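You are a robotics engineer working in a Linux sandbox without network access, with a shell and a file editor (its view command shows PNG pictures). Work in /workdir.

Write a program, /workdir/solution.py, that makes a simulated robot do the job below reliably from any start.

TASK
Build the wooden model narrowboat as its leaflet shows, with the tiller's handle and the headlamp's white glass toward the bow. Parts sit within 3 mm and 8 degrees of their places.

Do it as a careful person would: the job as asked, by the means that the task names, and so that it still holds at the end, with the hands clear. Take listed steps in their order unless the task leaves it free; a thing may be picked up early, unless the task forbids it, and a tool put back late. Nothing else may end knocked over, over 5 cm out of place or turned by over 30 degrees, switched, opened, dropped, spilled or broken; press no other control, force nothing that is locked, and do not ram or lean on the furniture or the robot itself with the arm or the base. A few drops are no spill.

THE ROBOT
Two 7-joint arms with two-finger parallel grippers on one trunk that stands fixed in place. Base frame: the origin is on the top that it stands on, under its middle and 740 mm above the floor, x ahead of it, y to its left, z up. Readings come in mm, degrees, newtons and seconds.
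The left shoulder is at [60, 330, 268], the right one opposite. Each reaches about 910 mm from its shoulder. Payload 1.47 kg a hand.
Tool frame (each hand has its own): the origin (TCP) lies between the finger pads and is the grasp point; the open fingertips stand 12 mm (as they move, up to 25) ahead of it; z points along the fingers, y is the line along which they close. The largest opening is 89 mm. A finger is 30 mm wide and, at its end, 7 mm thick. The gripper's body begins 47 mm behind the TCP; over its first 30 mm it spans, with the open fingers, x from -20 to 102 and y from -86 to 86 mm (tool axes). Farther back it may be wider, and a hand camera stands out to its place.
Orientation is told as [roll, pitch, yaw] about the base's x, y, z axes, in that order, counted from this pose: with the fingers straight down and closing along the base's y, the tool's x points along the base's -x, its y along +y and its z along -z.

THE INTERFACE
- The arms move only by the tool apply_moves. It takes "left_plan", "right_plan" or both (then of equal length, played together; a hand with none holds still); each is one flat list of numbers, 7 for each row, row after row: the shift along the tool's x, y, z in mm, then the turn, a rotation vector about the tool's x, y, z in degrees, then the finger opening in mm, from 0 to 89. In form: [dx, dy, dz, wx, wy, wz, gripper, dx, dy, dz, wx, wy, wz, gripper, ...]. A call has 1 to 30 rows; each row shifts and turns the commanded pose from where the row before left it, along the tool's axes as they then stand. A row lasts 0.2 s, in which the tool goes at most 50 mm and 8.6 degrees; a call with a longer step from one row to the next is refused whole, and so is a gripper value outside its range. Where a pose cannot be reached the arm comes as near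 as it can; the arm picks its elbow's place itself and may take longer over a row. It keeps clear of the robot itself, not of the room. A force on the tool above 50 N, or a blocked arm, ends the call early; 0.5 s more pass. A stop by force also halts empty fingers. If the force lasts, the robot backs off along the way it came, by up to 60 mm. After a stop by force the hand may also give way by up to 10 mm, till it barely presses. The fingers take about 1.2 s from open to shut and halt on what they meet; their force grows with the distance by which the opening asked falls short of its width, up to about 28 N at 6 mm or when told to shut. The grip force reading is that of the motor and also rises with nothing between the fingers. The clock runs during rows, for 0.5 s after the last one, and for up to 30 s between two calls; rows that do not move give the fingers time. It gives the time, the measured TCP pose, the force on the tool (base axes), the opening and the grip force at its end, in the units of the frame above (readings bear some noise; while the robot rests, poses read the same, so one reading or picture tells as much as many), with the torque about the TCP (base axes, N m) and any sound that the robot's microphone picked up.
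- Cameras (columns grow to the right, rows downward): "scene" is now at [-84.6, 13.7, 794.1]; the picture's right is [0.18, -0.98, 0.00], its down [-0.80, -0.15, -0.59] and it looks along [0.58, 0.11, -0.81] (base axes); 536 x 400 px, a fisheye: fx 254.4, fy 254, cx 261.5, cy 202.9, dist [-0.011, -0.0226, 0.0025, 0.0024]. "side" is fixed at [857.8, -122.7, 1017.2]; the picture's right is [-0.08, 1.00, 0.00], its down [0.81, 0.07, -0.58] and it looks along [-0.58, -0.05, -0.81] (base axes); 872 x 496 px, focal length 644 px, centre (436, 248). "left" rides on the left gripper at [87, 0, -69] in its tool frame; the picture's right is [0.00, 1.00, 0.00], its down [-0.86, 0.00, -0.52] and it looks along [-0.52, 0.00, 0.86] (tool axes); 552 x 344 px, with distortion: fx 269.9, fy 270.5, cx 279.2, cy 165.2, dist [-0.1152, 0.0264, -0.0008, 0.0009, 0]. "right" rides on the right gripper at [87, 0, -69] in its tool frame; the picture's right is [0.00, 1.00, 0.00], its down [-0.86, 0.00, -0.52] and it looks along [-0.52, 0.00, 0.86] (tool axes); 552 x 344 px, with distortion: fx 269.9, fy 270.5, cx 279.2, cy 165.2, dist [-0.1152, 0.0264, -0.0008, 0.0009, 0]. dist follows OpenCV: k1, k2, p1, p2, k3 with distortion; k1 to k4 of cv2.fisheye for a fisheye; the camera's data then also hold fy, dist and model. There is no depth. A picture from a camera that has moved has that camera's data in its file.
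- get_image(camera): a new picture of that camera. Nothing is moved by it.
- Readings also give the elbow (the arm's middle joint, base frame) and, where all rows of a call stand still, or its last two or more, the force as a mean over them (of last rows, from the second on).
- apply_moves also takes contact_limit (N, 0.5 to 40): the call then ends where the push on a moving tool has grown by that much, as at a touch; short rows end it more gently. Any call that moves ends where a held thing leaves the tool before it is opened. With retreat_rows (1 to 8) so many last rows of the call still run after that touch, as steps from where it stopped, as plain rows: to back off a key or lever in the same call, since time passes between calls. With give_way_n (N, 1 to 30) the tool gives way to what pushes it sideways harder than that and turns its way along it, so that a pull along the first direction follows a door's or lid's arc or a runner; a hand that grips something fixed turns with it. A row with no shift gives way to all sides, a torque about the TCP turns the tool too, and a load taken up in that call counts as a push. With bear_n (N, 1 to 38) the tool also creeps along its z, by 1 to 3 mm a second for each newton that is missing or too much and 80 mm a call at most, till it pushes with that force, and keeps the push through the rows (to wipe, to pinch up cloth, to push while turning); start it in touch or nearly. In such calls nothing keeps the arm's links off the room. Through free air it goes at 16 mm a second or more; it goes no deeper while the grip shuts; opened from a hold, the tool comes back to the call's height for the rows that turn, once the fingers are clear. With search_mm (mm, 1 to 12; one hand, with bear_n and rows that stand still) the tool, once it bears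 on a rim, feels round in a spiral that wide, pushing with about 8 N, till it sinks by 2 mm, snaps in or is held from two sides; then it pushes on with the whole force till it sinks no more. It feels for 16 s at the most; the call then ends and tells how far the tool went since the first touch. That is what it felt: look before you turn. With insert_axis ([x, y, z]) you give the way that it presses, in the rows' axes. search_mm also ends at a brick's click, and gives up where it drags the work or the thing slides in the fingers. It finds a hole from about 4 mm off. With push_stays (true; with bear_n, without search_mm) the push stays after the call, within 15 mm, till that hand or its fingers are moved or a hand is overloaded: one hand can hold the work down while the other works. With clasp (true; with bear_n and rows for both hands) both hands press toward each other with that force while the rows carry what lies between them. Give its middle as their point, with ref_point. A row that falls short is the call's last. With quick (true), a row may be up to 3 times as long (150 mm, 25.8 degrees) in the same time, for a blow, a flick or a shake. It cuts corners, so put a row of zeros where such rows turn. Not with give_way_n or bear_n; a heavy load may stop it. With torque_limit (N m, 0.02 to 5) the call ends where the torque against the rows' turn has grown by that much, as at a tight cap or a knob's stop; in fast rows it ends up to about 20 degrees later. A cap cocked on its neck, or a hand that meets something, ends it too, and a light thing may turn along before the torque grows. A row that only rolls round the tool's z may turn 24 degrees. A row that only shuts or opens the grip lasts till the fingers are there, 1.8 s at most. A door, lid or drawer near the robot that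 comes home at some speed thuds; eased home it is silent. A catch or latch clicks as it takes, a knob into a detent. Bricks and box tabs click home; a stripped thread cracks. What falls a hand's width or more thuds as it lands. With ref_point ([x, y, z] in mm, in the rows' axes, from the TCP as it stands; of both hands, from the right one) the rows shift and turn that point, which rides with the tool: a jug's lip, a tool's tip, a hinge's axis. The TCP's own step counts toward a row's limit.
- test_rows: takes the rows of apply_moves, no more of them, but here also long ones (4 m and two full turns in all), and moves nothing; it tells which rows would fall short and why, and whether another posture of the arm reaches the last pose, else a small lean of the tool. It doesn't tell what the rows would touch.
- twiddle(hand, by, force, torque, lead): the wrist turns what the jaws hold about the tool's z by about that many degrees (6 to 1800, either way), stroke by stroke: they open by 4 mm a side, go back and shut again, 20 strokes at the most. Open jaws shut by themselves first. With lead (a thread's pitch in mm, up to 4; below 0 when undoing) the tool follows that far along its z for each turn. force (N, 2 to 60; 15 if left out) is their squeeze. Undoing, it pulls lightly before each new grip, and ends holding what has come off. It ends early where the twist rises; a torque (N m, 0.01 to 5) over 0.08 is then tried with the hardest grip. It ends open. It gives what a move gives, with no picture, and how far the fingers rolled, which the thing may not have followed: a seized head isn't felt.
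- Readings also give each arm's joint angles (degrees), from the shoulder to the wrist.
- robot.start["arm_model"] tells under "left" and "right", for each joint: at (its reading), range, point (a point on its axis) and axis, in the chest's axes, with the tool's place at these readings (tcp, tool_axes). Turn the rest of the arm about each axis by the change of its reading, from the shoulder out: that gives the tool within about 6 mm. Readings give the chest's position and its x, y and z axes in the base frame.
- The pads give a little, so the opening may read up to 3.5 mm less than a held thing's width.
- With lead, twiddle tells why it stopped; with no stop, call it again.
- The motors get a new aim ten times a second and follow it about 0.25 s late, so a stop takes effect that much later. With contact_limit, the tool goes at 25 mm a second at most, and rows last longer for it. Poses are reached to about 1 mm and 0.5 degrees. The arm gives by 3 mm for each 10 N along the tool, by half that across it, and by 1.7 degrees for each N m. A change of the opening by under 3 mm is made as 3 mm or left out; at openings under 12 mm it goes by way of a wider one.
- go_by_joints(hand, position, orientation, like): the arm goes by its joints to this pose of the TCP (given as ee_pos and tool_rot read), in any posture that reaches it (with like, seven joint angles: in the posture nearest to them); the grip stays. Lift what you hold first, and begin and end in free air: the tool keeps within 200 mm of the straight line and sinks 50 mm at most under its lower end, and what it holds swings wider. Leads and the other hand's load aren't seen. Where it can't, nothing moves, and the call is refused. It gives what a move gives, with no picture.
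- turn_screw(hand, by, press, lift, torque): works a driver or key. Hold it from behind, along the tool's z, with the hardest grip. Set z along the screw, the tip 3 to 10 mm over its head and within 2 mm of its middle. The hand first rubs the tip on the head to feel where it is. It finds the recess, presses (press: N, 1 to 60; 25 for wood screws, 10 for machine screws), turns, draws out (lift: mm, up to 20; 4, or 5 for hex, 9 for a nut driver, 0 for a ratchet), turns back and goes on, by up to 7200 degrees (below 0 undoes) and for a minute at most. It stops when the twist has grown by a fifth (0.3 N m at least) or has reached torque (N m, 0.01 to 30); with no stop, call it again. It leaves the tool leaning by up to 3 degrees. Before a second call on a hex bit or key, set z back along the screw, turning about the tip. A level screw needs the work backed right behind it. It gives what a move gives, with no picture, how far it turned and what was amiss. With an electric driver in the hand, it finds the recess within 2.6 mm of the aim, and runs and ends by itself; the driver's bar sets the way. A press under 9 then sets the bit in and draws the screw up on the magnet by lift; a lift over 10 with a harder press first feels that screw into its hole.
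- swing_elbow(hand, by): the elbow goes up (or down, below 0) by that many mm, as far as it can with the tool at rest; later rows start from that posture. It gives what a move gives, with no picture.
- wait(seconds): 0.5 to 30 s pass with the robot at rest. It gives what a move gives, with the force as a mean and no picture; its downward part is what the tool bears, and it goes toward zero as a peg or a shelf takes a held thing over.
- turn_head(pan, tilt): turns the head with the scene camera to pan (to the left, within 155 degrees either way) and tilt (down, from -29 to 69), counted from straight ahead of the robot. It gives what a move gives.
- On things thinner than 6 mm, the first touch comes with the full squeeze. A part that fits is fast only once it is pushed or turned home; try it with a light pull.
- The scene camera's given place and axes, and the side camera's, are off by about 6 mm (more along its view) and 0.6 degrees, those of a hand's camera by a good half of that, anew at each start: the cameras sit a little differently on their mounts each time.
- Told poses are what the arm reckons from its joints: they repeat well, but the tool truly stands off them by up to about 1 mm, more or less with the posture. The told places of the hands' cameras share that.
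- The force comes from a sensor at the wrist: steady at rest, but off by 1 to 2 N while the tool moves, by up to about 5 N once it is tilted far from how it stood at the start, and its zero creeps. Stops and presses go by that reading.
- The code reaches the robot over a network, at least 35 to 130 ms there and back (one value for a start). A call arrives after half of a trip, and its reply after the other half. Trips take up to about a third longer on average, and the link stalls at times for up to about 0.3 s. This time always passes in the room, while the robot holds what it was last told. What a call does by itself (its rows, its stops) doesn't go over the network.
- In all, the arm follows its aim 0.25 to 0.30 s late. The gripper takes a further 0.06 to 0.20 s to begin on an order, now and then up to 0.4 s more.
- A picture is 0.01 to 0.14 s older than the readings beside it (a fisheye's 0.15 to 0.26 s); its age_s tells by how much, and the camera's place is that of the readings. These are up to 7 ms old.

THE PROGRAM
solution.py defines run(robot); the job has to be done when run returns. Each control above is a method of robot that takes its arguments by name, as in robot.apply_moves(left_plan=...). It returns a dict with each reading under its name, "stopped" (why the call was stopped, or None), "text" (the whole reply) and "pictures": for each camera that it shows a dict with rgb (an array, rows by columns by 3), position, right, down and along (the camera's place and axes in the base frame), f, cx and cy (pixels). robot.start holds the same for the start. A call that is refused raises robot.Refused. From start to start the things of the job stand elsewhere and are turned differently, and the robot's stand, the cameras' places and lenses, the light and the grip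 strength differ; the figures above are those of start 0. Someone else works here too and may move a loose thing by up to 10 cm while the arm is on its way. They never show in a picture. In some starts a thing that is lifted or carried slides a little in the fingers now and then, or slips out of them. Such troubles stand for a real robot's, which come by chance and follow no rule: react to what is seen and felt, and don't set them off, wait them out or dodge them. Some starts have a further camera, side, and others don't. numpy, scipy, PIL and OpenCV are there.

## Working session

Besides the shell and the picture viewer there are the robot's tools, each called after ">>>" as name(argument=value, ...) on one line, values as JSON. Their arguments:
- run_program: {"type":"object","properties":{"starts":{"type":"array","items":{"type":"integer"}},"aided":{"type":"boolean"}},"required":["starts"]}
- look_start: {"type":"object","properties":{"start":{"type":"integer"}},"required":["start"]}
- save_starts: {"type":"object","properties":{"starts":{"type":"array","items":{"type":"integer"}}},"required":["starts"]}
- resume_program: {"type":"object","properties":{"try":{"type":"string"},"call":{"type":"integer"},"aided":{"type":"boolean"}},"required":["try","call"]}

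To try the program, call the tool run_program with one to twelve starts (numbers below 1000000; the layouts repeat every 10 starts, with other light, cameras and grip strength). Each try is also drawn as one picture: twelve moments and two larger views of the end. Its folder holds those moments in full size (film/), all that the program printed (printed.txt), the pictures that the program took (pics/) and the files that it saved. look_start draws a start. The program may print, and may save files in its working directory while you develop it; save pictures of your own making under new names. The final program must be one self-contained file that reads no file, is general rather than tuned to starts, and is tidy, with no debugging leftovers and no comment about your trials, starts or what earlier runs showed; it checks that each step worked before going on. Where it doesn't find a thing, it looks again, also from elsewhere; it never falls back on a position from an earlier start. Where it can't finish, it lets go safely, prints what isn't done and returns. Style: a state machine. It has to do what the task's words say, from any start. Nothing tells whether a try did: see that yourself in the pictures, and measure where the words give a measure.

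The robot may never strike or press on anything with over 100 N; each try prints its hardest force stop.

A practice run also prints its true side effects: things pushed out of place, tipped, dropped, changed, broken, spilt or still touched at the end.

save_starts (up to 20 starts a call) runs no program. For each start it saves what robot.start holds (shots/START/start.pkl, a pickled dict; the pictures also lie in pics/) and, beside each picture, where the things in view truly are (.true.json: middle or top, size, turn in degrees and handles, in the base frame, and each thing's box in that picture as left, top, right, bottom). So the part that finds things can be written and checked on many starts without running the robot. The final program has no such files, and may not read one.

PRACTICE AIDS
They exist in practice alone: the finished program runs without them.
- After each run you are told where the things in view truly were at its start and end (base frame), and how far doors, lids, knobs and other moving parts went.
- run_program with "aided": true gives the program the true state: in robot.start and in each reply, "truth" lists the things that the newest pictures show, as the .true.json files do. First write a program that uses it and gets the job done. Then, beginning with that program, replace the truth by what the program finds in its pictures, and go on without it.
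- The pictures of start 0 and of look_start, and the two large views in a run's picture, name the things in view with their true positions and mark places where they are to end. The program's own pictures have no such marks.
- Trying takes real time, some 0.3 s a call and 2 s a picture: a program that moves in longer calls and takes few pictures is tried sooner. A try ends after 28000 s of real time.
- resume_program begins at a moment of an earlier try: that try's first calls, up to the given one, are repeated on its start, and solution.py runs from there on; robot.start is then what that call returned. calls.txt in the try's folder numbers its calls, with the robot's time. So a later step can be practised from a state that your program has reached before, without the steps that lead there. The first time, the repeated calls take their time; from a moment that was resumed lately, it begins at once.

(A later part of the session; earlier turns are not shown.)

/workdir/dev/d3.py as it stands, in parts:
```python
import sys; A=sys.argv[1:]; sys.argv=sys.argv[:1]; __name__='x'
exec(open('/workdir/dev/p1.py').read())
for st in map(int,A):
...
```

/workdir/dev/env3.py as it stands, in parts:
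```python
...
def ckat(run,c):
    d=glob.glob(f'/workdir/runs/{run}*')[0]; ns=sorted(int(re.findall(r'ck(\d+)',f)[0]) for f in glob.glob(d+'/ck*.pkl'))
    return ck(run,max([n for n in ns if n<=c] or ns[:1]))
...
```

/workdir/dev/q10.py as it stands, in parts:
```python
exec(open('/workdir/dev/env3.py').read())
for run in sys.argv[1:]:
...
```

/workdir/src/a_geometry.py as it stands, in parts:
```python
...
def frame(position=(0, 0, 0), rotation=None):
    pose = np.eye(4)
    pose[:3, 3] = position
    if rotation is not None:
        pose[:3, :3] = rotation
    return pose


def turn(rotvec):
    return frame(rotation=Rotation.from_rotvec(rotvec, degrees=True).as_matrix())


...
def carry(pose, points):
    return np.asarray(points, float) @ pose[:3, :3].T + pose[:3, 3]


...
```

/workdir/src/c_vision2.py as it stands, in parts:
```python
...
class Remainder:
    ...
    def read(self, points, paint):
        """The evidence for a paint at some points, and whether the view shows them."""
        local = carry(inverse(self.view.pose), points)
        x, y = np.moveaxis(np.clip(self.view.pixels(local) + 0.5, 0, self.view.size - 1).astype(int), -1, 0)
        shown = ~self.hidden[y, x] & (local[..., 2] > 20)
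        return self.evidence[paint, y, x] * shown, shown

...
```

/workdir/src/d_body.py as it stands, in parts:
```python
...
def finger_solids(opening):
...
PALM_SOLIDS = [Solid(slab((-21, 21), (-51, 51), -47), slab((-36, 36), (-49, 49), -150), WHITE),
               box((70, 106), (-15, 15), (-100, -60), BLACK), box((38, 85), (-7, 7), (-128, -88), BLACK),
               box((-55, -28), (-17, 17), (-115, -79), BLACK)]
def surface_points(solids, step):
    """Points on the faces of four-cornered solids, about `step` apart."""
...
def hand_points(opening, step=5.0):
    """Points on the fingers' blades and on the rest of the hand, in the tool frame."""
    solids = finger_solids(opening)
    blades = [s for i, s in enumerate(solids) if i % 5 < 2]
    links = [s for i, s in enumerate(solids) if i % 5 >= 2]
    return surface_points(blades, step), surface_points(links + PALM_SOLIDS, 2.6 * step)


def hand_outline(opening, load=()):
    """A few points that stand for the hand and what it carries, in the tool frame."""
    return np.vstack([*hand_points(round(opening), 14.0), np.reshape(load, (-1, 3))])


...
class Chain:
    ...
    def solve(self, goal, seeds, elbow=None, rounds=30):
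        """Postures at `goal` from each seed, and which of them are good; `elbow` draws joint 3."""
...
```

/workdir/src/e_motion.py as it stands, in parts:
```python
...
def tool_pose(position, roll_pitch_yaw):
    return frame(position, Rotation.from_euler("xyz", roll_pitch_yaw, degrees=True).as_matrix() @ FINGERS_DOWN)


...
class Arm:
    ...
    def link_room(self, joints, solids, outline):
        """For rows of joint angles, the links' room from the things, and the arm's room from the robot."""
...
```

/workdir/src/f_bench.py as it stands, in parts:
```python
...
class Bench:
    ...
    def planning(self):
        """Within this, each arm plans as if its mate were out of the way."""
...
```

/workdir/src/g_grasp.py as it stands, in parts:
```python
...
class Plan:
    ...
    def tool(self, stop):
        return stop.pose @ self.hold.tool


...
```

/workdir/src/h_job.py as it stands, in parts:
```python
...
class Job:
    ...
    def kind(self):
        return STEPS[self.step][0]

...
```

View /workdir/v/a.png

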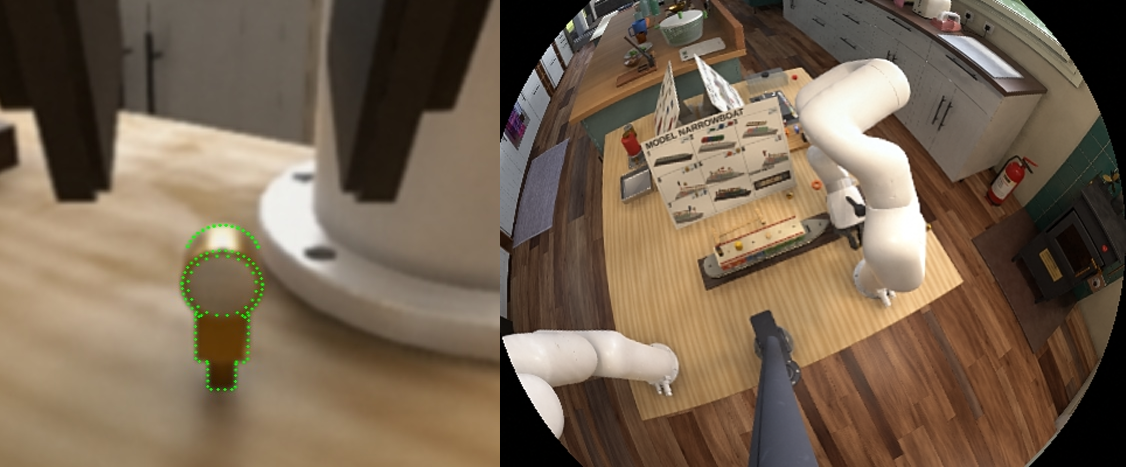

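```bash
cd /workdir && python - <<'E'
import glob,re
rows=[]
for f in sorted(glob.glob('runs/0[23]*/log.txt')):
    L=open(f).read().splitlines()
    for i,l in enumerate(L):
        if '== GRASP' in l:
            for m in L[i+1:i+8]:
                if ' sight ' in m:
                    s=m.split(' sight ')[1]; v=[float(x) for x in s.split('[')[0].split()]; d=s.split('(')[1].rstrip(')')
                    if max(v)<0.56: rows.append((max(v),f[5:17],l.split('GRASP ')[1].split(' t=')[0][:6],d))
                    break
print('; '.join(f'{a:.2f} {b[:3]}/{b[9:].strip("/l")} {c} {d}' for a,b,c,d in sorted(rows)))
E
for r in 200 203 205 207 209; do echo == $r; grep -B7 -E "TROUBLE" runs/031_start$r/log.txt | grep -v -E "shown|true-|== (CHOOSE|PLAN|APPROACH)" | grep -v "held thing left" | sed -E 's/^ *[0-9]+ //; s/; the commanded.*//' | cut -c1-150; done | grep -v "^--" | head -70
```

```text
0.00 020/43 blue c 4.64 1.55; 0.00 020/52 green  1.32 4.28; 0.00 021/65 green  2.42 1.64; 0.00 021/66 blue c 4.27 5.31; 0.00 023/79 chimne 2.30 5.79; 0.19 028/83 tiller 1.12 3.00; 0.20 028/83 tiller 1.80 3.84; 0.22 028/83 tiller 0.91 3.04; 0.23 028/83 tiller 0.44 2.54; 0.24 028/83 tiller 0.62 1.38; 0.24 028/83 vent 3.94 1.86; 0.25 028/83 tiller 1.36 0.32; 0.25 028/83 tiller 1.42 0.55; 0.27 028/86 tiller 1.24 3.92; 0.27 028/86 tiller 1.40 2.74; 0.27 028/86 tiller 1.72 4.29; 0.28 028/86 tiller 1.38 2.54; 0.28 028/86 tiller 1.58 3.40; 0.28 028/86 tiller 1.72 3.13; 0.29 028/86 tiller 1.30 3.55; 0.29 028/86 tiller 1.35 4.78; 0.29 028/86 tiller 2.05 2.55; 0.36 031/208 headla 1.32 1.93; 0.36 031/208 headla 1.53 2.03; 0.38 031/208 headla 1.23 0.98; 0.38 031/208 headla 1.44 1.36; 0.39 031/208 headla 1.42 1.16; 0.39 031/208 headla 1.47 1.61; 0.39 031/208 headla 1.49 1.11; 0.39 031/208 headla 1.72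 1.39; 0.40 020/51 red ca 6.01 2.56; 0.40 031/208 headla 1.58 1.36; 0.41 023/79 headla 1.63 2.93; 0.41 031/208 headla 1.17 1.62; 0.42 023/72 headla 1.45 1.77; 0.42 031/203 tiller 2.44 1.39; 0.43 023/72 green  2.16 1.43; 0.43 023/72 green  2.58 2.49; 0.47 020/43 tiller 0.56 3.98; 0.47 031/203 green  3.60 0.46; 0.48 023/72 green  0.95 2.26; 0.51 029/83 tiller 0.22 0.86; 0.53 023/72 green  2.79 1.54
== 200
c223 sight 0.99 0.42 [365.72 375.09 16.09] (1.29 0.83)
c227 sight 0.81 [365.62 374.64 16.72] (0.78 0.44)
c228 shut 55.90 56 [0.10 -0.40 0.20]
c229 == CARRY blue cabin t=437
c262 == ALIGN blue cabin t=487
c265 held 0.15 [0.06 0.33 0.06] [-0.06 0.12 0.36] 
c265 boat 0.76 286 <210.09 -71.25 -0.33 | -0.06 0.03 -77.48>
c267   stopped apply_moves stopped in row 4 (left hand): the force on the tool changed by as much as was asked
c267 TROUBLE a move of the left hand ended early: stopped in row 4 (left hand): the force on the tool changed by as much as was asked
c267 == RECOVER blue cabin t=494
c269 == CARRY blue cabin t=497
c433 sight 0.79 [138.12 -499.15 9.66] (0.74 2.29)
c437 sight 0.60 [137.65 -498.95 10.93] (1.37 0.93)
c438 shut 20.50 20.60 [0.30 0.30 0.50]
c439 == CARRY water can t=763
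== 203
c285 == GRASP green cabin t=502
c287 sight 0.47 [517.25 343.95 27.96] (3.60 0.46)
c291 sight 0.46 [517.33 343.86 28.02] (0.13 0.13)
c292 shut 58.50 56 [-0.90 0.10 0.10]
c292 TROUBLE the fingers did not shut squarely on the green cabin
c541 plan life ring@[182.20 -284.30 6.40]t7m0.76 left 83.68 seat 33 15.00 14.98
c554 == GRASP life ring t=925
c556 sight 0.79 [181.74 -284.78 5.57] (1.26 1.68)
c558 touched (14.38 0.23)
c558 TROUBLE the fingers met something at the life ring
== 205
c603 boat 0.64 1260 <245.26 112.96 0.37 | 0.34 -0.13 -93.14>
c603 == INSERT tiller t=975
c605 after settle [-0.13 -0.63 10.54] 0.25
c606 descended [-0.15 0.81 1.61] [2.30 -1.50 8.10]
c607 pushed [-0.72 1.39 1.02] [1.90 -6.00 18.20]
c608 == RELEASE tiller t=983
c610 TROUBLE a move of the right hand ended early: fell short
== 207
c293 plan green cabin@[207.40 372.90 20.60]t1m0.96 right 53.69 seat 56 30.00 29.92
c301   REFUSED go_by_joints it found no way there; nothing moved right [-167.00 -62.74 34.43 38.58 -40.77 117.49 -167.00] [-163.60 10.90 -6.00 41.80 1
c313 == GRASP green cabin t=568
c315 sight 0.98 [206.92 373.18 21.34] (0.64 0.24)
c317 touched (10.04 0.26)
c317 TROUBLE the fingers met something at the green cabin
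c706 sight 0.73 [229.24 -440.92 31.49] (1.25 0.65)
c710 sight 0.52 [229.16 -441.09 31.42] (0.19 0.55)
c711 shut 52.00 51.40 [-0.20 0.20 0.20]
c712 == CARRY bow board t=1215
== 209
c0 == START  t=0
c2 == SURVEY  t=3
c41 calibration 5 0.57
c41 calibrated left <-0.81 5.32 5.30 | 0.21 -0.03 0.03> <204.71 -12.52 0.27 | 0.01 0.09 89.73>
c41 == SURVEY  t=66
c85 calibration 5 0.48
c85 TROUBLE the right camera's views of the hull do not agree
```

```bash
cd /workdir && grep -h "calibration" runs/0[23]*/log.txt | awk '{print $5}' | sort | uniq -c | tr '\n' ';'; echo; grep -E "calibrat" runs/031_start209/log.txt | cut -c1-140; cat src/c_vision.py
```

```text
      1 0.48;      1 0.57;      1 0.77;      6 0.78;      3 0.79;      5 0.80;      4 0.81;      6 0.82;      9 0.83;      4 0.84;      6 0.85;      5 0.86;      5 0.87;      3 0.88;      2 0.89;      2 0.90;      1 0.91;      1 0.93;
   40 c41 calibration 5 0.57
   40 c41 calibrated left <-0.81 5.32 5.30 | 0.21 -0.03 0.03> <204.71 -12.52 0.27 | 0.01 0.09 89.73>
   86 c85 calibration 5 0.48
  156 c146 calibration 5 0.79
  156 c146 calibrated right <3.55 -0.54 -1.79 | -0.02 -0.35 -0.07> <204.48 -20.80 0.58 | -0.09 0.09 -90.11>


# ---------------------------------------------------------------- seeing

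# For each paint, and last for the table: mean and spread of brightness, redness and blueness (see View._tints).
TINTS = np.array([
    [(-0.45, 0.66, 0.14), (0.32, 0.17, 0.11)], [(-0.73, -0.55, -0.09), (0.30, 0.19, 0.10)],
    [(-0.75, -0.42, 0.65), (0.38, 0.14, 0.14)], [(-0.10, 0.46, -0.25), (0.32, 0.10, 0.20)],
    [(-0.08, 0.12, -0.55), (0.30, 0.10, 0.20)], [(-0.30, 0.11, -0.56), (0.38, 0.10, 0.22)],
    [(-1.40, -0.06, 0.16), (0.42, 0.07, 0.10)], [(0.22, -0.11, 0.14), (0.20, 0.04, 0.05)],
    [(-0.10, -0.15, 0.23), (0.20, 0.03, 0.04)], [(-0.82, 0.01, 0.18), (0.24, 0.05, 0.06)],
    [(-0.05, 0.01, -0.02), (0.30, 0.05, 0.08)], [(0.03, -0.10, 0.18), (0.25, 0.04, 0.05)],
    [(-0.08, 0.01, -0.01), (0.26, 0.04, 0.055)]], "f4")
TYPICAL_TABLE = np.array([5.2, 0.2, -0.33], "f4")


def paint_evidence(tints):
    """For each paint and for the table, how much each pixel looks like it: from -1 to 1."""
    distances = np.array([np.sqrt(cv2.transform(np.square((tints - mean) / spread), np.ones((1, 3))))
                          for mean, spread in TINTS])
    rival = np.minimum(distances[TABLE], 3.2)
    evidence = np.clip((rival - distances) / 1.5, -1, 1)
    evidence[TABLE] = np.clip(3 - distances[TABLE], -1, 1)
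    return evidence.astype("f2")


class Camera:
    """A hand's camera: how it truly sits on its mount, and how the bare table looks to it."""

    def __init__(self, picture, tool):
        self.place = inverse(tool) @ told_pose(picture)
        self.offset = np.eye(4)
        self.table_tints = []  # as seen from high up


def told_pose(picture):
    axes = np.array([picture["right"], picture["down"], picture["along"]]).T
    return frame(picture["position"], Rotation.from_matrix(axes).as_matrix())


class View:
    """One picture, with what stood in front of the camera as it was taken."""

    def __init__(self, picture, camera, opening):
        self.camera, self.told = camera, told_pose(picture)
        self.tool = self.told @ inverse(camera.place)
        self.fingers = moved(finger_solids(round(opening)), self.tool)
        self.focal = np.array([picture["f"], picture["fy"]], "f4")
        self.middle, self.dist = np.array([picture["cx"], picture["cy"]], "f4"), np.array(picture["dist"], "f4")
        self.colours = cv2.GaussianBlur(picture["rgb"].astype("f4"), (0, 0), 0.6)
        self.size = np.array(self.colours.shape[1::-1])
        self.grid = np.mgrid[0:self.size[0]:2, 0:self.size[1]:2].T + 0.5  # the middles of blocks of four pixels
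        self.evidence = paint_evidence(self._tints())

    @property
    def pose(self):
        return self.told @ self.camera.offset

    def _tints(self):
        """Each pixel's brightness, redness and blueness, counted from the table's."""
        tints = np.log(self.colours + 12) @ np.array([[0.5, 1, 0], [0.4, -1, -1], [0.1, 0, 1]], "f4")
        pixels = self.grid[::3, ::3].reshape(-1, 2).astype(int)
        x, y, _ = self.on_level(pixels, 0).T
        ground = tints[pixels[:, 1], pixels[:, 0]][(x > 0) & (x < 390) & (abs(y) < 480)]
        known = self.camera.table_tints
        table = np.median(known, axis=0) if known else TYPICAL_TABLE
        for spread in [(0.45, 0.05, 0.06)] if known else [(0.7, 0.15, 0.15), (0.5, 0.1, 0.1), (0.5, 0.07, 0.07)]:
            bare = (abs(ground - table) < spread).all(1)
            if bare.sum() > 300:
                table = np.median(ground[bare], axis=0)
        if bare.sum() > 300 and self.pose[2, 3] > 300:
            known.append(table)
        return tints - table

    def pixels(self, points):
        """Where points, given in the camera's frame, show in the picture."""
        depth = np.maximum(points[..., 2], 1)
        x, y = points[..., 0] / depth, points[..., 1] / depth
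        k1, k2, p1, p2, k3 = self.dist
        r = np.minimum(x * x + y * y, 4)
        gain = 1 + r * (k1 + r * (k2 + r * k3))
        return np.stack([x * gain + 2 * p1 * x * y + p2 * (r + 2 * x * x),
                         y * gain + p1 * (r + 2 * y * y) + 2 * p2 * x * y], -1) * self.focal + self.middle

    def rays(self, pixels):
        """The directions of pixels in the base frame."""
        plain = (np.reshape(pixels, (-1, 1, 2)).astype(float) - self.middle) / self.focal
        plain = cv2.undistortPointsIter(plain, np.eye(3), self.dist, None, None, (cv2.TERM_CRITERIA_COUNT, 12, 0))
        return unit(np.c_[plain[:, 0], np.ones(len(plain))]) @ self.pose[:3, :3].T

    def on_level(self, pixels, height):
        eye, rays = self.pose[:3, 3], self.rays(pixels)
        return eye + rays * ((height - eye[2]) / np.minimum(rays[:, 2:], -1e-6))

    def inside(self, pixels, margin=0):
        return ((pixels >= margin) & (pixels <= self.size - 1 - margin)).all(-1)

    def shows(self, points, screens=(), margin=5):
        """Which of some points are in the picture and not hidden."""
        eye = self.pose[:3, 3]
        local = carry(inverse(self.pose), points)
        depth = cast([*self.fingers, *screens], eye, unit(points - eye))[0]
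        return self.inside(self.pixels(local), margin) & (local[:, 2] > 20) & (
            depth > np.linalg.norm(local, axis=1) - 2)

    def sample(self, image, pixels):
        pixels = pixels.astype("f4")
        return cv2.remap(image, pixels[..., 0], pixels[..., 1], cv2.INTER_CUBIC, borderMode=cv2.BORDER_REPLICATE)

    def paint_at(self, pixels, paints):
        """From -1 to 1, how much pixels look like those paints."""
        spots = np.clip(np.rint(pixels), 0, self.size - 1).astype(int)
        return self.evidence[paints, spots[..., 1], spots[..., 0]].astype(float)


def outline(view, shape, pose, screens, margin):
    """The shape's edge points that the view should show: index, pixel, normal there, paints on both sides."""
    seen = inverse(view.pose) @ pose
    eye = inverse(seen)[:3, 3]
    a, b = (((eye - shape.edge) * face).sum(1) > 0 for face in (shape.face_a, shape.face_b))
    points = carry(seen, shape.edge)
    pixels = view.pixels(points)
    sharp = (shape.face_a * shape.face_b).sum(1) < 0.8
    index = np.flatnonzero(((a != b) | (a & b & sharp)) & view.inside(pixels, margin + 2) & (points[:, 2] > 20))
    if not len(index):
        return index, np.zeros((0, 2)), np.zeros((0, 2)), np.zeros((2, 0), int)
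    pixels, distance = pixels[index], np.linalg.norm(points[index], axis=1)
    along = view.pixels(points[index] + 0.1 * shape.tangent[index] @ seen[:3, :3].T) - pixels
    normals = unit(along[:, ::-1] * [1, -1])

    def beside(steps):
        return view.rays(np.vstack([pixels + step * normals for step in steps]))

    depth, paint, facing = (np.array(np.split(part, 2)) for part in
                            cast(shape.solids, eye, beside((-0.3, 0.3)) @ pose[:3, :3]))
    hidden = cast([*view.fingers, *screens], view.pose[:3, 3], beside((-margin, 0, margin)))[0].reshape(3, -1)
    good = (abs(depth.min(0) - distance - 0.75) < 2.25) & (hidden[1] > distance - 1.5)
    good &= hidden.min(0) > distance - 3 - 2 * margin * distance / view.focal[0]
    good &= (paint[0] != paint[1]) | ((facing[0] * facing[1]).sum(1) < 0.5)
    return index[good], pixels[good], normals[good], paint[:, good]


def find_edges(view, pixels, normals, paints, reach):
    """How far along each normal the likeliest edge lies, and how clear it is."""
    steps = np.arange(-reach - 1, reach + 1.01, 0.5)
    spots = pixels[:, None] + steps[:, None] * normals[:, None]
    colours = view.sample(view.colours, spots)
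    slope = np.linalg.norm(colours[:, 2:] - colours[:, :-2], axis=2)
    before, here, after = slope[:, :-2], slope[:, 1:-1], slope[:, 2:]
    steps, spots = steps[2:-2], spots[:, 2:-2]
    merit = np.where((here > before) & (here >= after), np.sqrt(here), 0) * np.exp(-0.5 * (steps / reach) ** 2)
    for side, paint in zip((-2, 2), paints):
        likeness = view.paint_at(spots + side * normals[:, None], paint[:, None])
        merit *= np.where(paint[:, None] < 0, 1, 1.6 + likeness)
    best = np.arange(len(merit)), merit.argmax(1)
    bend = np.minimum(before[best] - 2 * here[best] + after[best], -1e-6)
    shift = steps[best[1]] + np.clip(0.25 * (before[best] - after[best]) / bend, -0.5, 0.5)
    return shift, np.where(merit[best] > 0, np.clip((here[best] - 3) / 9, 0, 1), 0)


def stiffness(shifts, turns, axes=np.eye(3)):
    """How firmly a pose is believed, from its spreads along and about some axes."""
    both = np.kron(np.eye(2), axes)
    return both @ np.diag(np.r_[np.broadcast_to(shifts, 3), np.broadcast_to(turns, 3)] ** -2.0) @ both.T


def depth_belief(view, point, spread):
    """The belief that a point keeps its distance from a camera, which one picture tells poorly."""
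    sight = unit(point - view.pose[:3, 3])
    return block_diag(np.outer(sight, sight) / spread ** 2, np.zeros((3, 3)))


def edge_equations(view, shape, pose, screens, reach):
    """How the found edges' misses change with the thing's pose and with the camera's, the misses, their weights."""
    index, pixels, normals, paints = outline(view, shape, pose, screens, max(reach, 2.5))
    if len(index) < 6:
        return np.zeros((0, 12)), np.zeros(0), np.zeros(0)
    shift, clear = find_edges(view, pixels, normals, paints, reach)
    points = carry(pose, shape.edge[index])
    local = carry(inverse(view.pose), points)
    pull = np.array([((view.pixels(local + 0.01 * axis) - pixels) * normals).sum(1) for axis in np.eye(3)]).T / 0.01
    outer = pull @ view.pose[:3, :3].T
    rates = np.c_[outer, np.radians(np.cross(points - carry(pose, shape.centre), outer)),
                  -pull, -np.radians(np.cross(local, pull))]
    return rates, shift, clear * np.where((paints[0] == paints[1]), 0.4, 1)


@dataclasses.dataclass
class Fit:
    pose: np.ndarray
    support: float  # the share of the outline that lies on edges
    points: int
    firmness: np.ndarray


def refine(shape, pose, views, belief, screens=(), reaches=(4, 2.5, 1.5, 1.5), calibrate=False, start=None):
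    """Fits a shape's outline to the pictures, held to `pose` by the 6x6 `belief`.

    With `calibrate`, the views' camera is fitted on its mount as well.
    """
    camera, believed = views[0].camera, pose
    pose = pose if start is None else start
    free = 12 if calibrate else 6
    prior = block_diag(belief, stiffness(4, 0.7))[:free, :free]
    for reach in reaches:
        parts = [edge_equations(view, shape, pose, screens, reach) for view in views]
        rates, misses, clear = (np.concatenate(column) for column in zip(*parts))
        share = np.concatenate([np.full(len(part[1]), min(1, 60 / (part[2].sum() + 1))) for part in parts])
        drift = np.r_[carry(pose, shape.centre) - carry(believed, shape.centre), rotvec_of(pose @ inverse(believed)),
                      camera.offset[:3, 3], rotvec_of(camera.offset)][:free]
        rates, step, scale = rates[:, :free], np.zeros(free), reach / 4
        for softness in (3, 2, 1.3, 1, 1, 1):
            weights = share * clear / (scale ** 2 + ((misses - rates @ step) / softness) ** 2)
            firmness = rates.T @ (rates * weights[:, None]) + prior
            step = np.linalg.solve(firmness, rates.T @ (weights * misses) - prior @ drift)
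        pose = nudge(pose, step[:6], shape.centre)
        if calibrate:
            camera.offset = camera.offset @ frame(step[6:9]) @ turn(step[9:])
    on_edge = (clear > 0.1) & (abs(misses - rates @ step) < 0.8)
    return Fit(pose, on_edge.sum() / max(len(misses), 1), len(misses), firmness[:6, :6])
```

```bash
cd /workdir && awk '{c=substr($2,2)+0} c>=229&&c<=270' runs/031_start200/log.txt | cut -c1-150 | head -14; grep -A1 -E "c(287|556) sight" runs/031_start203/log.txt | grep shown; grep -A1 "c315 sight" runs/031_start207/log.txt | grep shown; grep -E "plan (blue|green)" runs/031_start20[03]/log.txt | cut -c1-130
```

```text
  480 c229 == CARRY blue cabin t=437
  484 c231   stopped apply_moves stopped in row 5 (left hand): the held thing left the tool; the commanded pose is now the measured one
  484 c231 TROUBLE the left arm was stopped on its way: stopped in row 5 (left hand): the held thing left the tool; the commanded pose is now the meas
  484 c231 == RECOVER blue cabin t=440
  485 c234 == CHOOSE blue cabin t=446
  485 c234 == SEARCH blue cabin t=446
  489 c238   true-lost blue cabin [390.00 289.00 17.00] hull [-310.67 254.60 15.93] tilt 0 yaw -17.00
  492 c241 stock (blue cabin@[390.40 288.50 16.20]t0m0.92) missing ()
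  492 c241 == CHOOSE blue cabin t=455
  492 c241 == PLAN blue cabin t=455
  493 c241 plan blue cabin@[390.40 288.50 16.20]t0m0.92 left 13.53 seat 56 0.00 0.24
  493 c241 == APPROACH blue cabin t=455
  494 c243 == GRASP blue cabin t=460
  496 c245 sight 0.99 0.38 [389.56 287.97 16.13] (1.30 0.21)
  462 c287   shown o018
  750 c556   shown o070
  530 c315   shown o018
runs/031_start200/log.txt:  465 c209 plan blue cabin@[366.00 374.20 15.50]t0m0.79 left 21.86 seat 56 0.00 0.24
runs/031_start200/log.txt:  493 c241 plan blue cabin@[390.40 288.50 16.20]t0m0.92 left 13.53 seat 56 0.00 0.24
runs/031_start200/log.txt:  529 c281 plan blue cabin@[280.50 18.60 16.50]t0m0.89 right 53.90 seat 56 15.00 14.99
runs/031_start200/log.txt:  563 c318 plan green cabin@[193.40 227.60 20.70]t0m0.89 right 15.68 seat 56 0.00 0.17
runs/031_start203/log.txt:  410 c240 plan blue cabin@[393.60 355.60 16.20]t0m0.90 left 21.97 seat 56 0.00 0.10
runs/031_start203/log.txt:  456 c282 plan green cabin@[516.00 347.30 28.10]t16m0.72 left 35.41 seat 56 21.93 15.25
runs/031_start203/log.txt:  487 c305 plan green cabin@[517.20 342.70 21.10]t0m0.93 left 12.08 seat 56 0.00 0.25
```

```bash
cd /workdir && awk '{c=substr($2,2)+0} c>=245&&c<=281' runs/031_start200/log.txt | cut -c1-150 | grep -E "shown|true-held|stopped|check|inspect|examine" | head -14; n=$(grep -A1 "c265 held" runs/031_start200/log.txt | grep shown | sed 's/.*shown o//'); python - <<E
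import cv2,glob,numpy as np
fs=[glob.glob('/workdir/runs/031_start200/o${n}_*')[0],glob.glob('/workdir/runs/031_start203/o018_*')[0],glob.glob('/workdir/runs/031_start203/o070_*')[0],glob.glob('/workdir/runs/031_start207/o018_*')[0]]
ims=[cv2.resize(cv2.imread(f),(700,436),interpolation=cv2.INTER_AREA) for f in fs]
cv2.imwrite('/workdir/v/a.png',np.vstack([np.hstack(ims[:2]),np.hstack(ims[2:])]))
E
```

```text
  496 c245   shown o012
  498 c249   shown o013
  513 c265   true-held [-0.73 0.09 -26.14] tool [-0.16 0.74 26.14] tilt 0 0.25 yaw -77.00 103.10
  513 c265   shown o014
  513 c265   shown o015
  516 c267   stopped apply_moves stopped in row 4 (left hand): the force on the tool changed by as much as was asked; the commanded pose now lies on t
  516 c267 TROUBLE a move of the left hand ended early: stopped in row 4 (left hand): the force on the tool changed by as much as was asked; the comma
  520 c271   stopped apply_moves stopped in row 7 (left hand): the held thing left the tool; the commanded pose is now the measured one
  520 c271 TROUBLE the left arm was stopped on its way: stopped in row 7 (left hand): the held thing left the tool; the commanded pose is now the meas
  527 c281 examine roof 2 0.86 (1.38 0.11)
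  527 c281   shown o016
```

View /workdir/v/a.png

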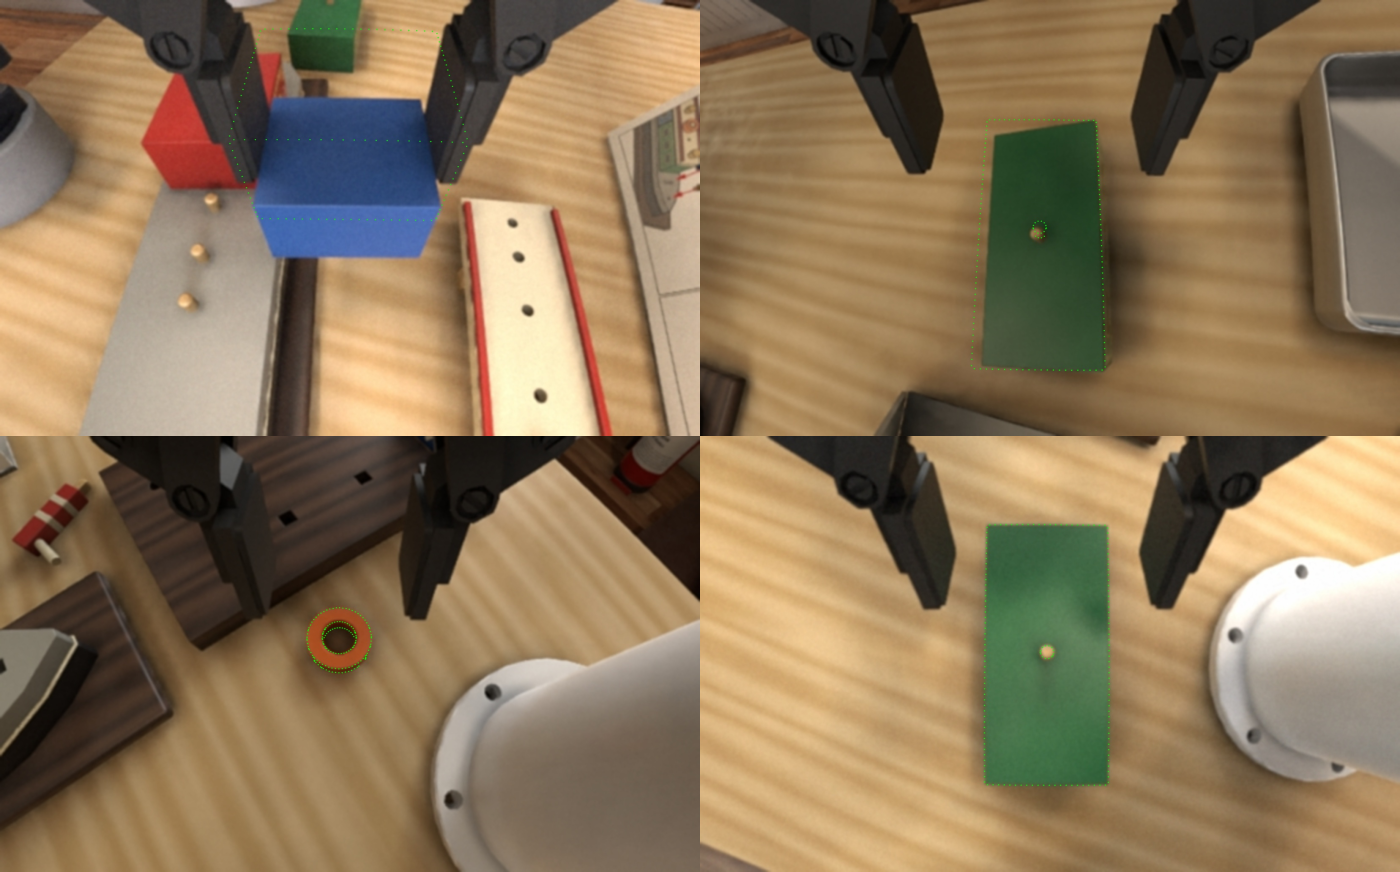

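```bash
cd /workdir && cat > dev/d4.py <<'E'
import sys; A=sys.argv[1:]; sys.argv=sys.argv[:1]; __name__='x'
exec(open('/workdir/dev/p1.py').read())
exec(open('/workdir/dev/env3.py').read().split('\n',1)[1])
def rep(tag,T,w,c):
    out=[]
    for name,pts in (('blade',hand_points(w)[0]),('link',surface_points([s for i,s in enumerate(finger_solids(w)) if i%5>=2],5)),('link89',surface_points(finger_solids(89),5)),('palm',surface_points(PALM_SOLIDS[:1],5)),('cam',surface_points(PALM_SOLIDS[1:3],5)),('box',surface_points(PALM_SOLIDS[3:],5)),('wrist',np.array([(0,0,-d) for d in (160,200,240,262)]))):
        p=carry(T,pts); r=np.linalg.norm(p[:,:2]-c,axis=1); k=r.argmin(); out.append(f'{name} {r[k]-42*(name=="wrist"):.0f}@{p[k,2]:.0f}')
    print(tag,*out)
for b,lean,spin,d in ((-75,45,90,104),(-75,60,90,105),(30,30,90,114),(30,30,0,121),(0,20,90,132),(60,45,180,87)):
    rep(f'{b},{lean},{spin}',frame(carry(turn(Z*b),X)*d+Z*25)@turn(Z*b)@tool_pose((0,0,0),(0,lean,0))@turn(Z*spin),36,np.zeros(2))
for run,c,back,col in (('031_start203',575,14.4,(60,-330)),('031_start207',330,10,(60,330)),('029_start77',322,9,(60,330))):
    J=ckat(run,{'031_start203':562,'031_start207':321,'029_start77':316}[run]); p=J.course; T=frame(p.take.way*back)@p.tool(p.take); a=p.arm
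    j=a.chain.solve(T,p.take.posture,rounds=10)[0][0]
    rep(run+J.kind.name[:5],T,round(p.take.opening),np.array(col)); 
    with J.bench.planning(): print('   room',a.link_room(j,[],hand_outline(p.take.opening)),j.round(),a.mate.joints, T[:3,3].round())
rep('202',tool_pose((168.8,-328.5,29.4),(0.3,60.1,-0.8)),20,np.array((60,-330)))
J=ckat('031_start205',603); p=J.course; a=p.arm; print(p.leave.way.round(2),a.joints,[ (a.chain.solve(frame(p.leave.way*d)@p.tool(p.leave),a.joints,rounds=10)[0][0].round(), a.link_room(a.chain.solve(frame(p.leave.way*d)@p.tool(p.leave),a.joints,rounds=10)[0][0],[],hand_outline(20)).round()) for d in (0,55)],p.tool(p.leave).round(2))
E
python dev/d4.py
```

```text
-75,45,90 blade 69@26 link 85@103 link89 59@53 palm 101@94 cam 153@78 box 150@93 wrist 175@138
-75,60,90 blade 72@35 link 100@63 link89 69@64 palm 120@93 cam 165@68 box 167@79 wrist 202@105
30,30,90 blade 80@28 link 75@96 link89 63@52 palm 93@91 cam 149@84 box 142@102 wrist 152@164
30,30,0 blade 98@11 link 116@46 link89 111@22 palm 126@76 cam 59@130 box 185@79 wrist 159@164
0,20,90 blade 98@22 link 82@88 link89 69@105 palm 100@87 cam 155@87 box 146@105 wrist 145@175
60,45,180 blade 62@18 link 88@47 link89 81@27 palm 105@73 cam 176@60 box 104@120 wrist 158@138
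031_start203life  blade 91@32 link 82@86 link89 77@35 palm 84@93 cam 92@137 box 149@112 wrist 113@197
   room [13.26] [  75.   52.    0.   69.   10.   71. -144.] [-165.    11.    -4.2   41.7    1.   127.2   -0.6] [ 180. -282.   43.]
031_start207green blade 105@37 link 81@85 link89 77@90 palm 105@90 cam 138@149 box 159@94 wrist 140@178
   room [12.24] [ 75.  47.   1.  88.  40.  24. -67.] [-163.5   10.8   -6.1   42.     1.1  127.1   -0.9] [211. 363.  39.]
029_start77green blade 104@36 link 80@84 link89 76@89 palm 105@89 cam 138@158 box 158@93 wrist 139@177
   room [11.78] [ 74.  47.   2.  88.  39.  23. -67.] [-163.3   12.5   -7.    39.3    1.8  128.5   -1.3] [210. 363.  38.]
202 blade 80@30 link 113@50 link89 100@36 palm 139@71 cam 108@151 box 191@45 wrist 205@109
[ 0.5  -0.03  0.87] [59.6 57.9  4.3 53.7 22.3 82.1 59.5] [(array([59., 59.,  5., 55., 23., 81., 58.]), array([59.])), (array([57., 62.,  5., 41., 22., 91., 61.]), array([52.]))] [[  0.86  -0.06  -0.5  276.46]
 [ -0.05  -1.     0.03 284.24]
 [ -0.5    0.    -0.87  75.95]
 [  0.     0.     0.     1.  ]]
```

```bash
cd /workdir && ls && wc -l src/* && cat build.py
```

```text
build.py
dev
pics
runs
sheet.py
shots
solution.py
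src
start0
v
   222 src/a_geometry.py
   244 src/b_kit.py
   220 src/c_vision.py
   328 src/c_vision2.py
   153 src/d_body.py
   341 src/e_motion.py
   298 src/f_bench.py
   376 src/g_grasp.py
   473 src/h_job.py
  2655 total
"""build.py final | dev [extra files]: LOG(/SHOW( lines are dev-only."""
import sys,glob,re
text=''.join(open(f).read() for f in sorted(glob.glob('/workdir/src/*.py')))
if sys.argv[1]=='final':
    text=''.join(l for l in text.splitlines(True) if not re.match(r'\s*(LOG|SHOW)\(',l))
else:
    text+=open('/workdir/dev/hook.py').read()+''.join(open(f).read() if f[0]!='@' else 'RESUME=%r\n'%glob.glob('/workdir/runs/%s*/ck%s.pkl'%tuple(f[1:].split(':')))[0] for f in sys.argv[2:])
compile(text,'solution.py','exec'); open('/workdir/solution.py','w').write(text); print(len(text.splitlines()),'lines')
```

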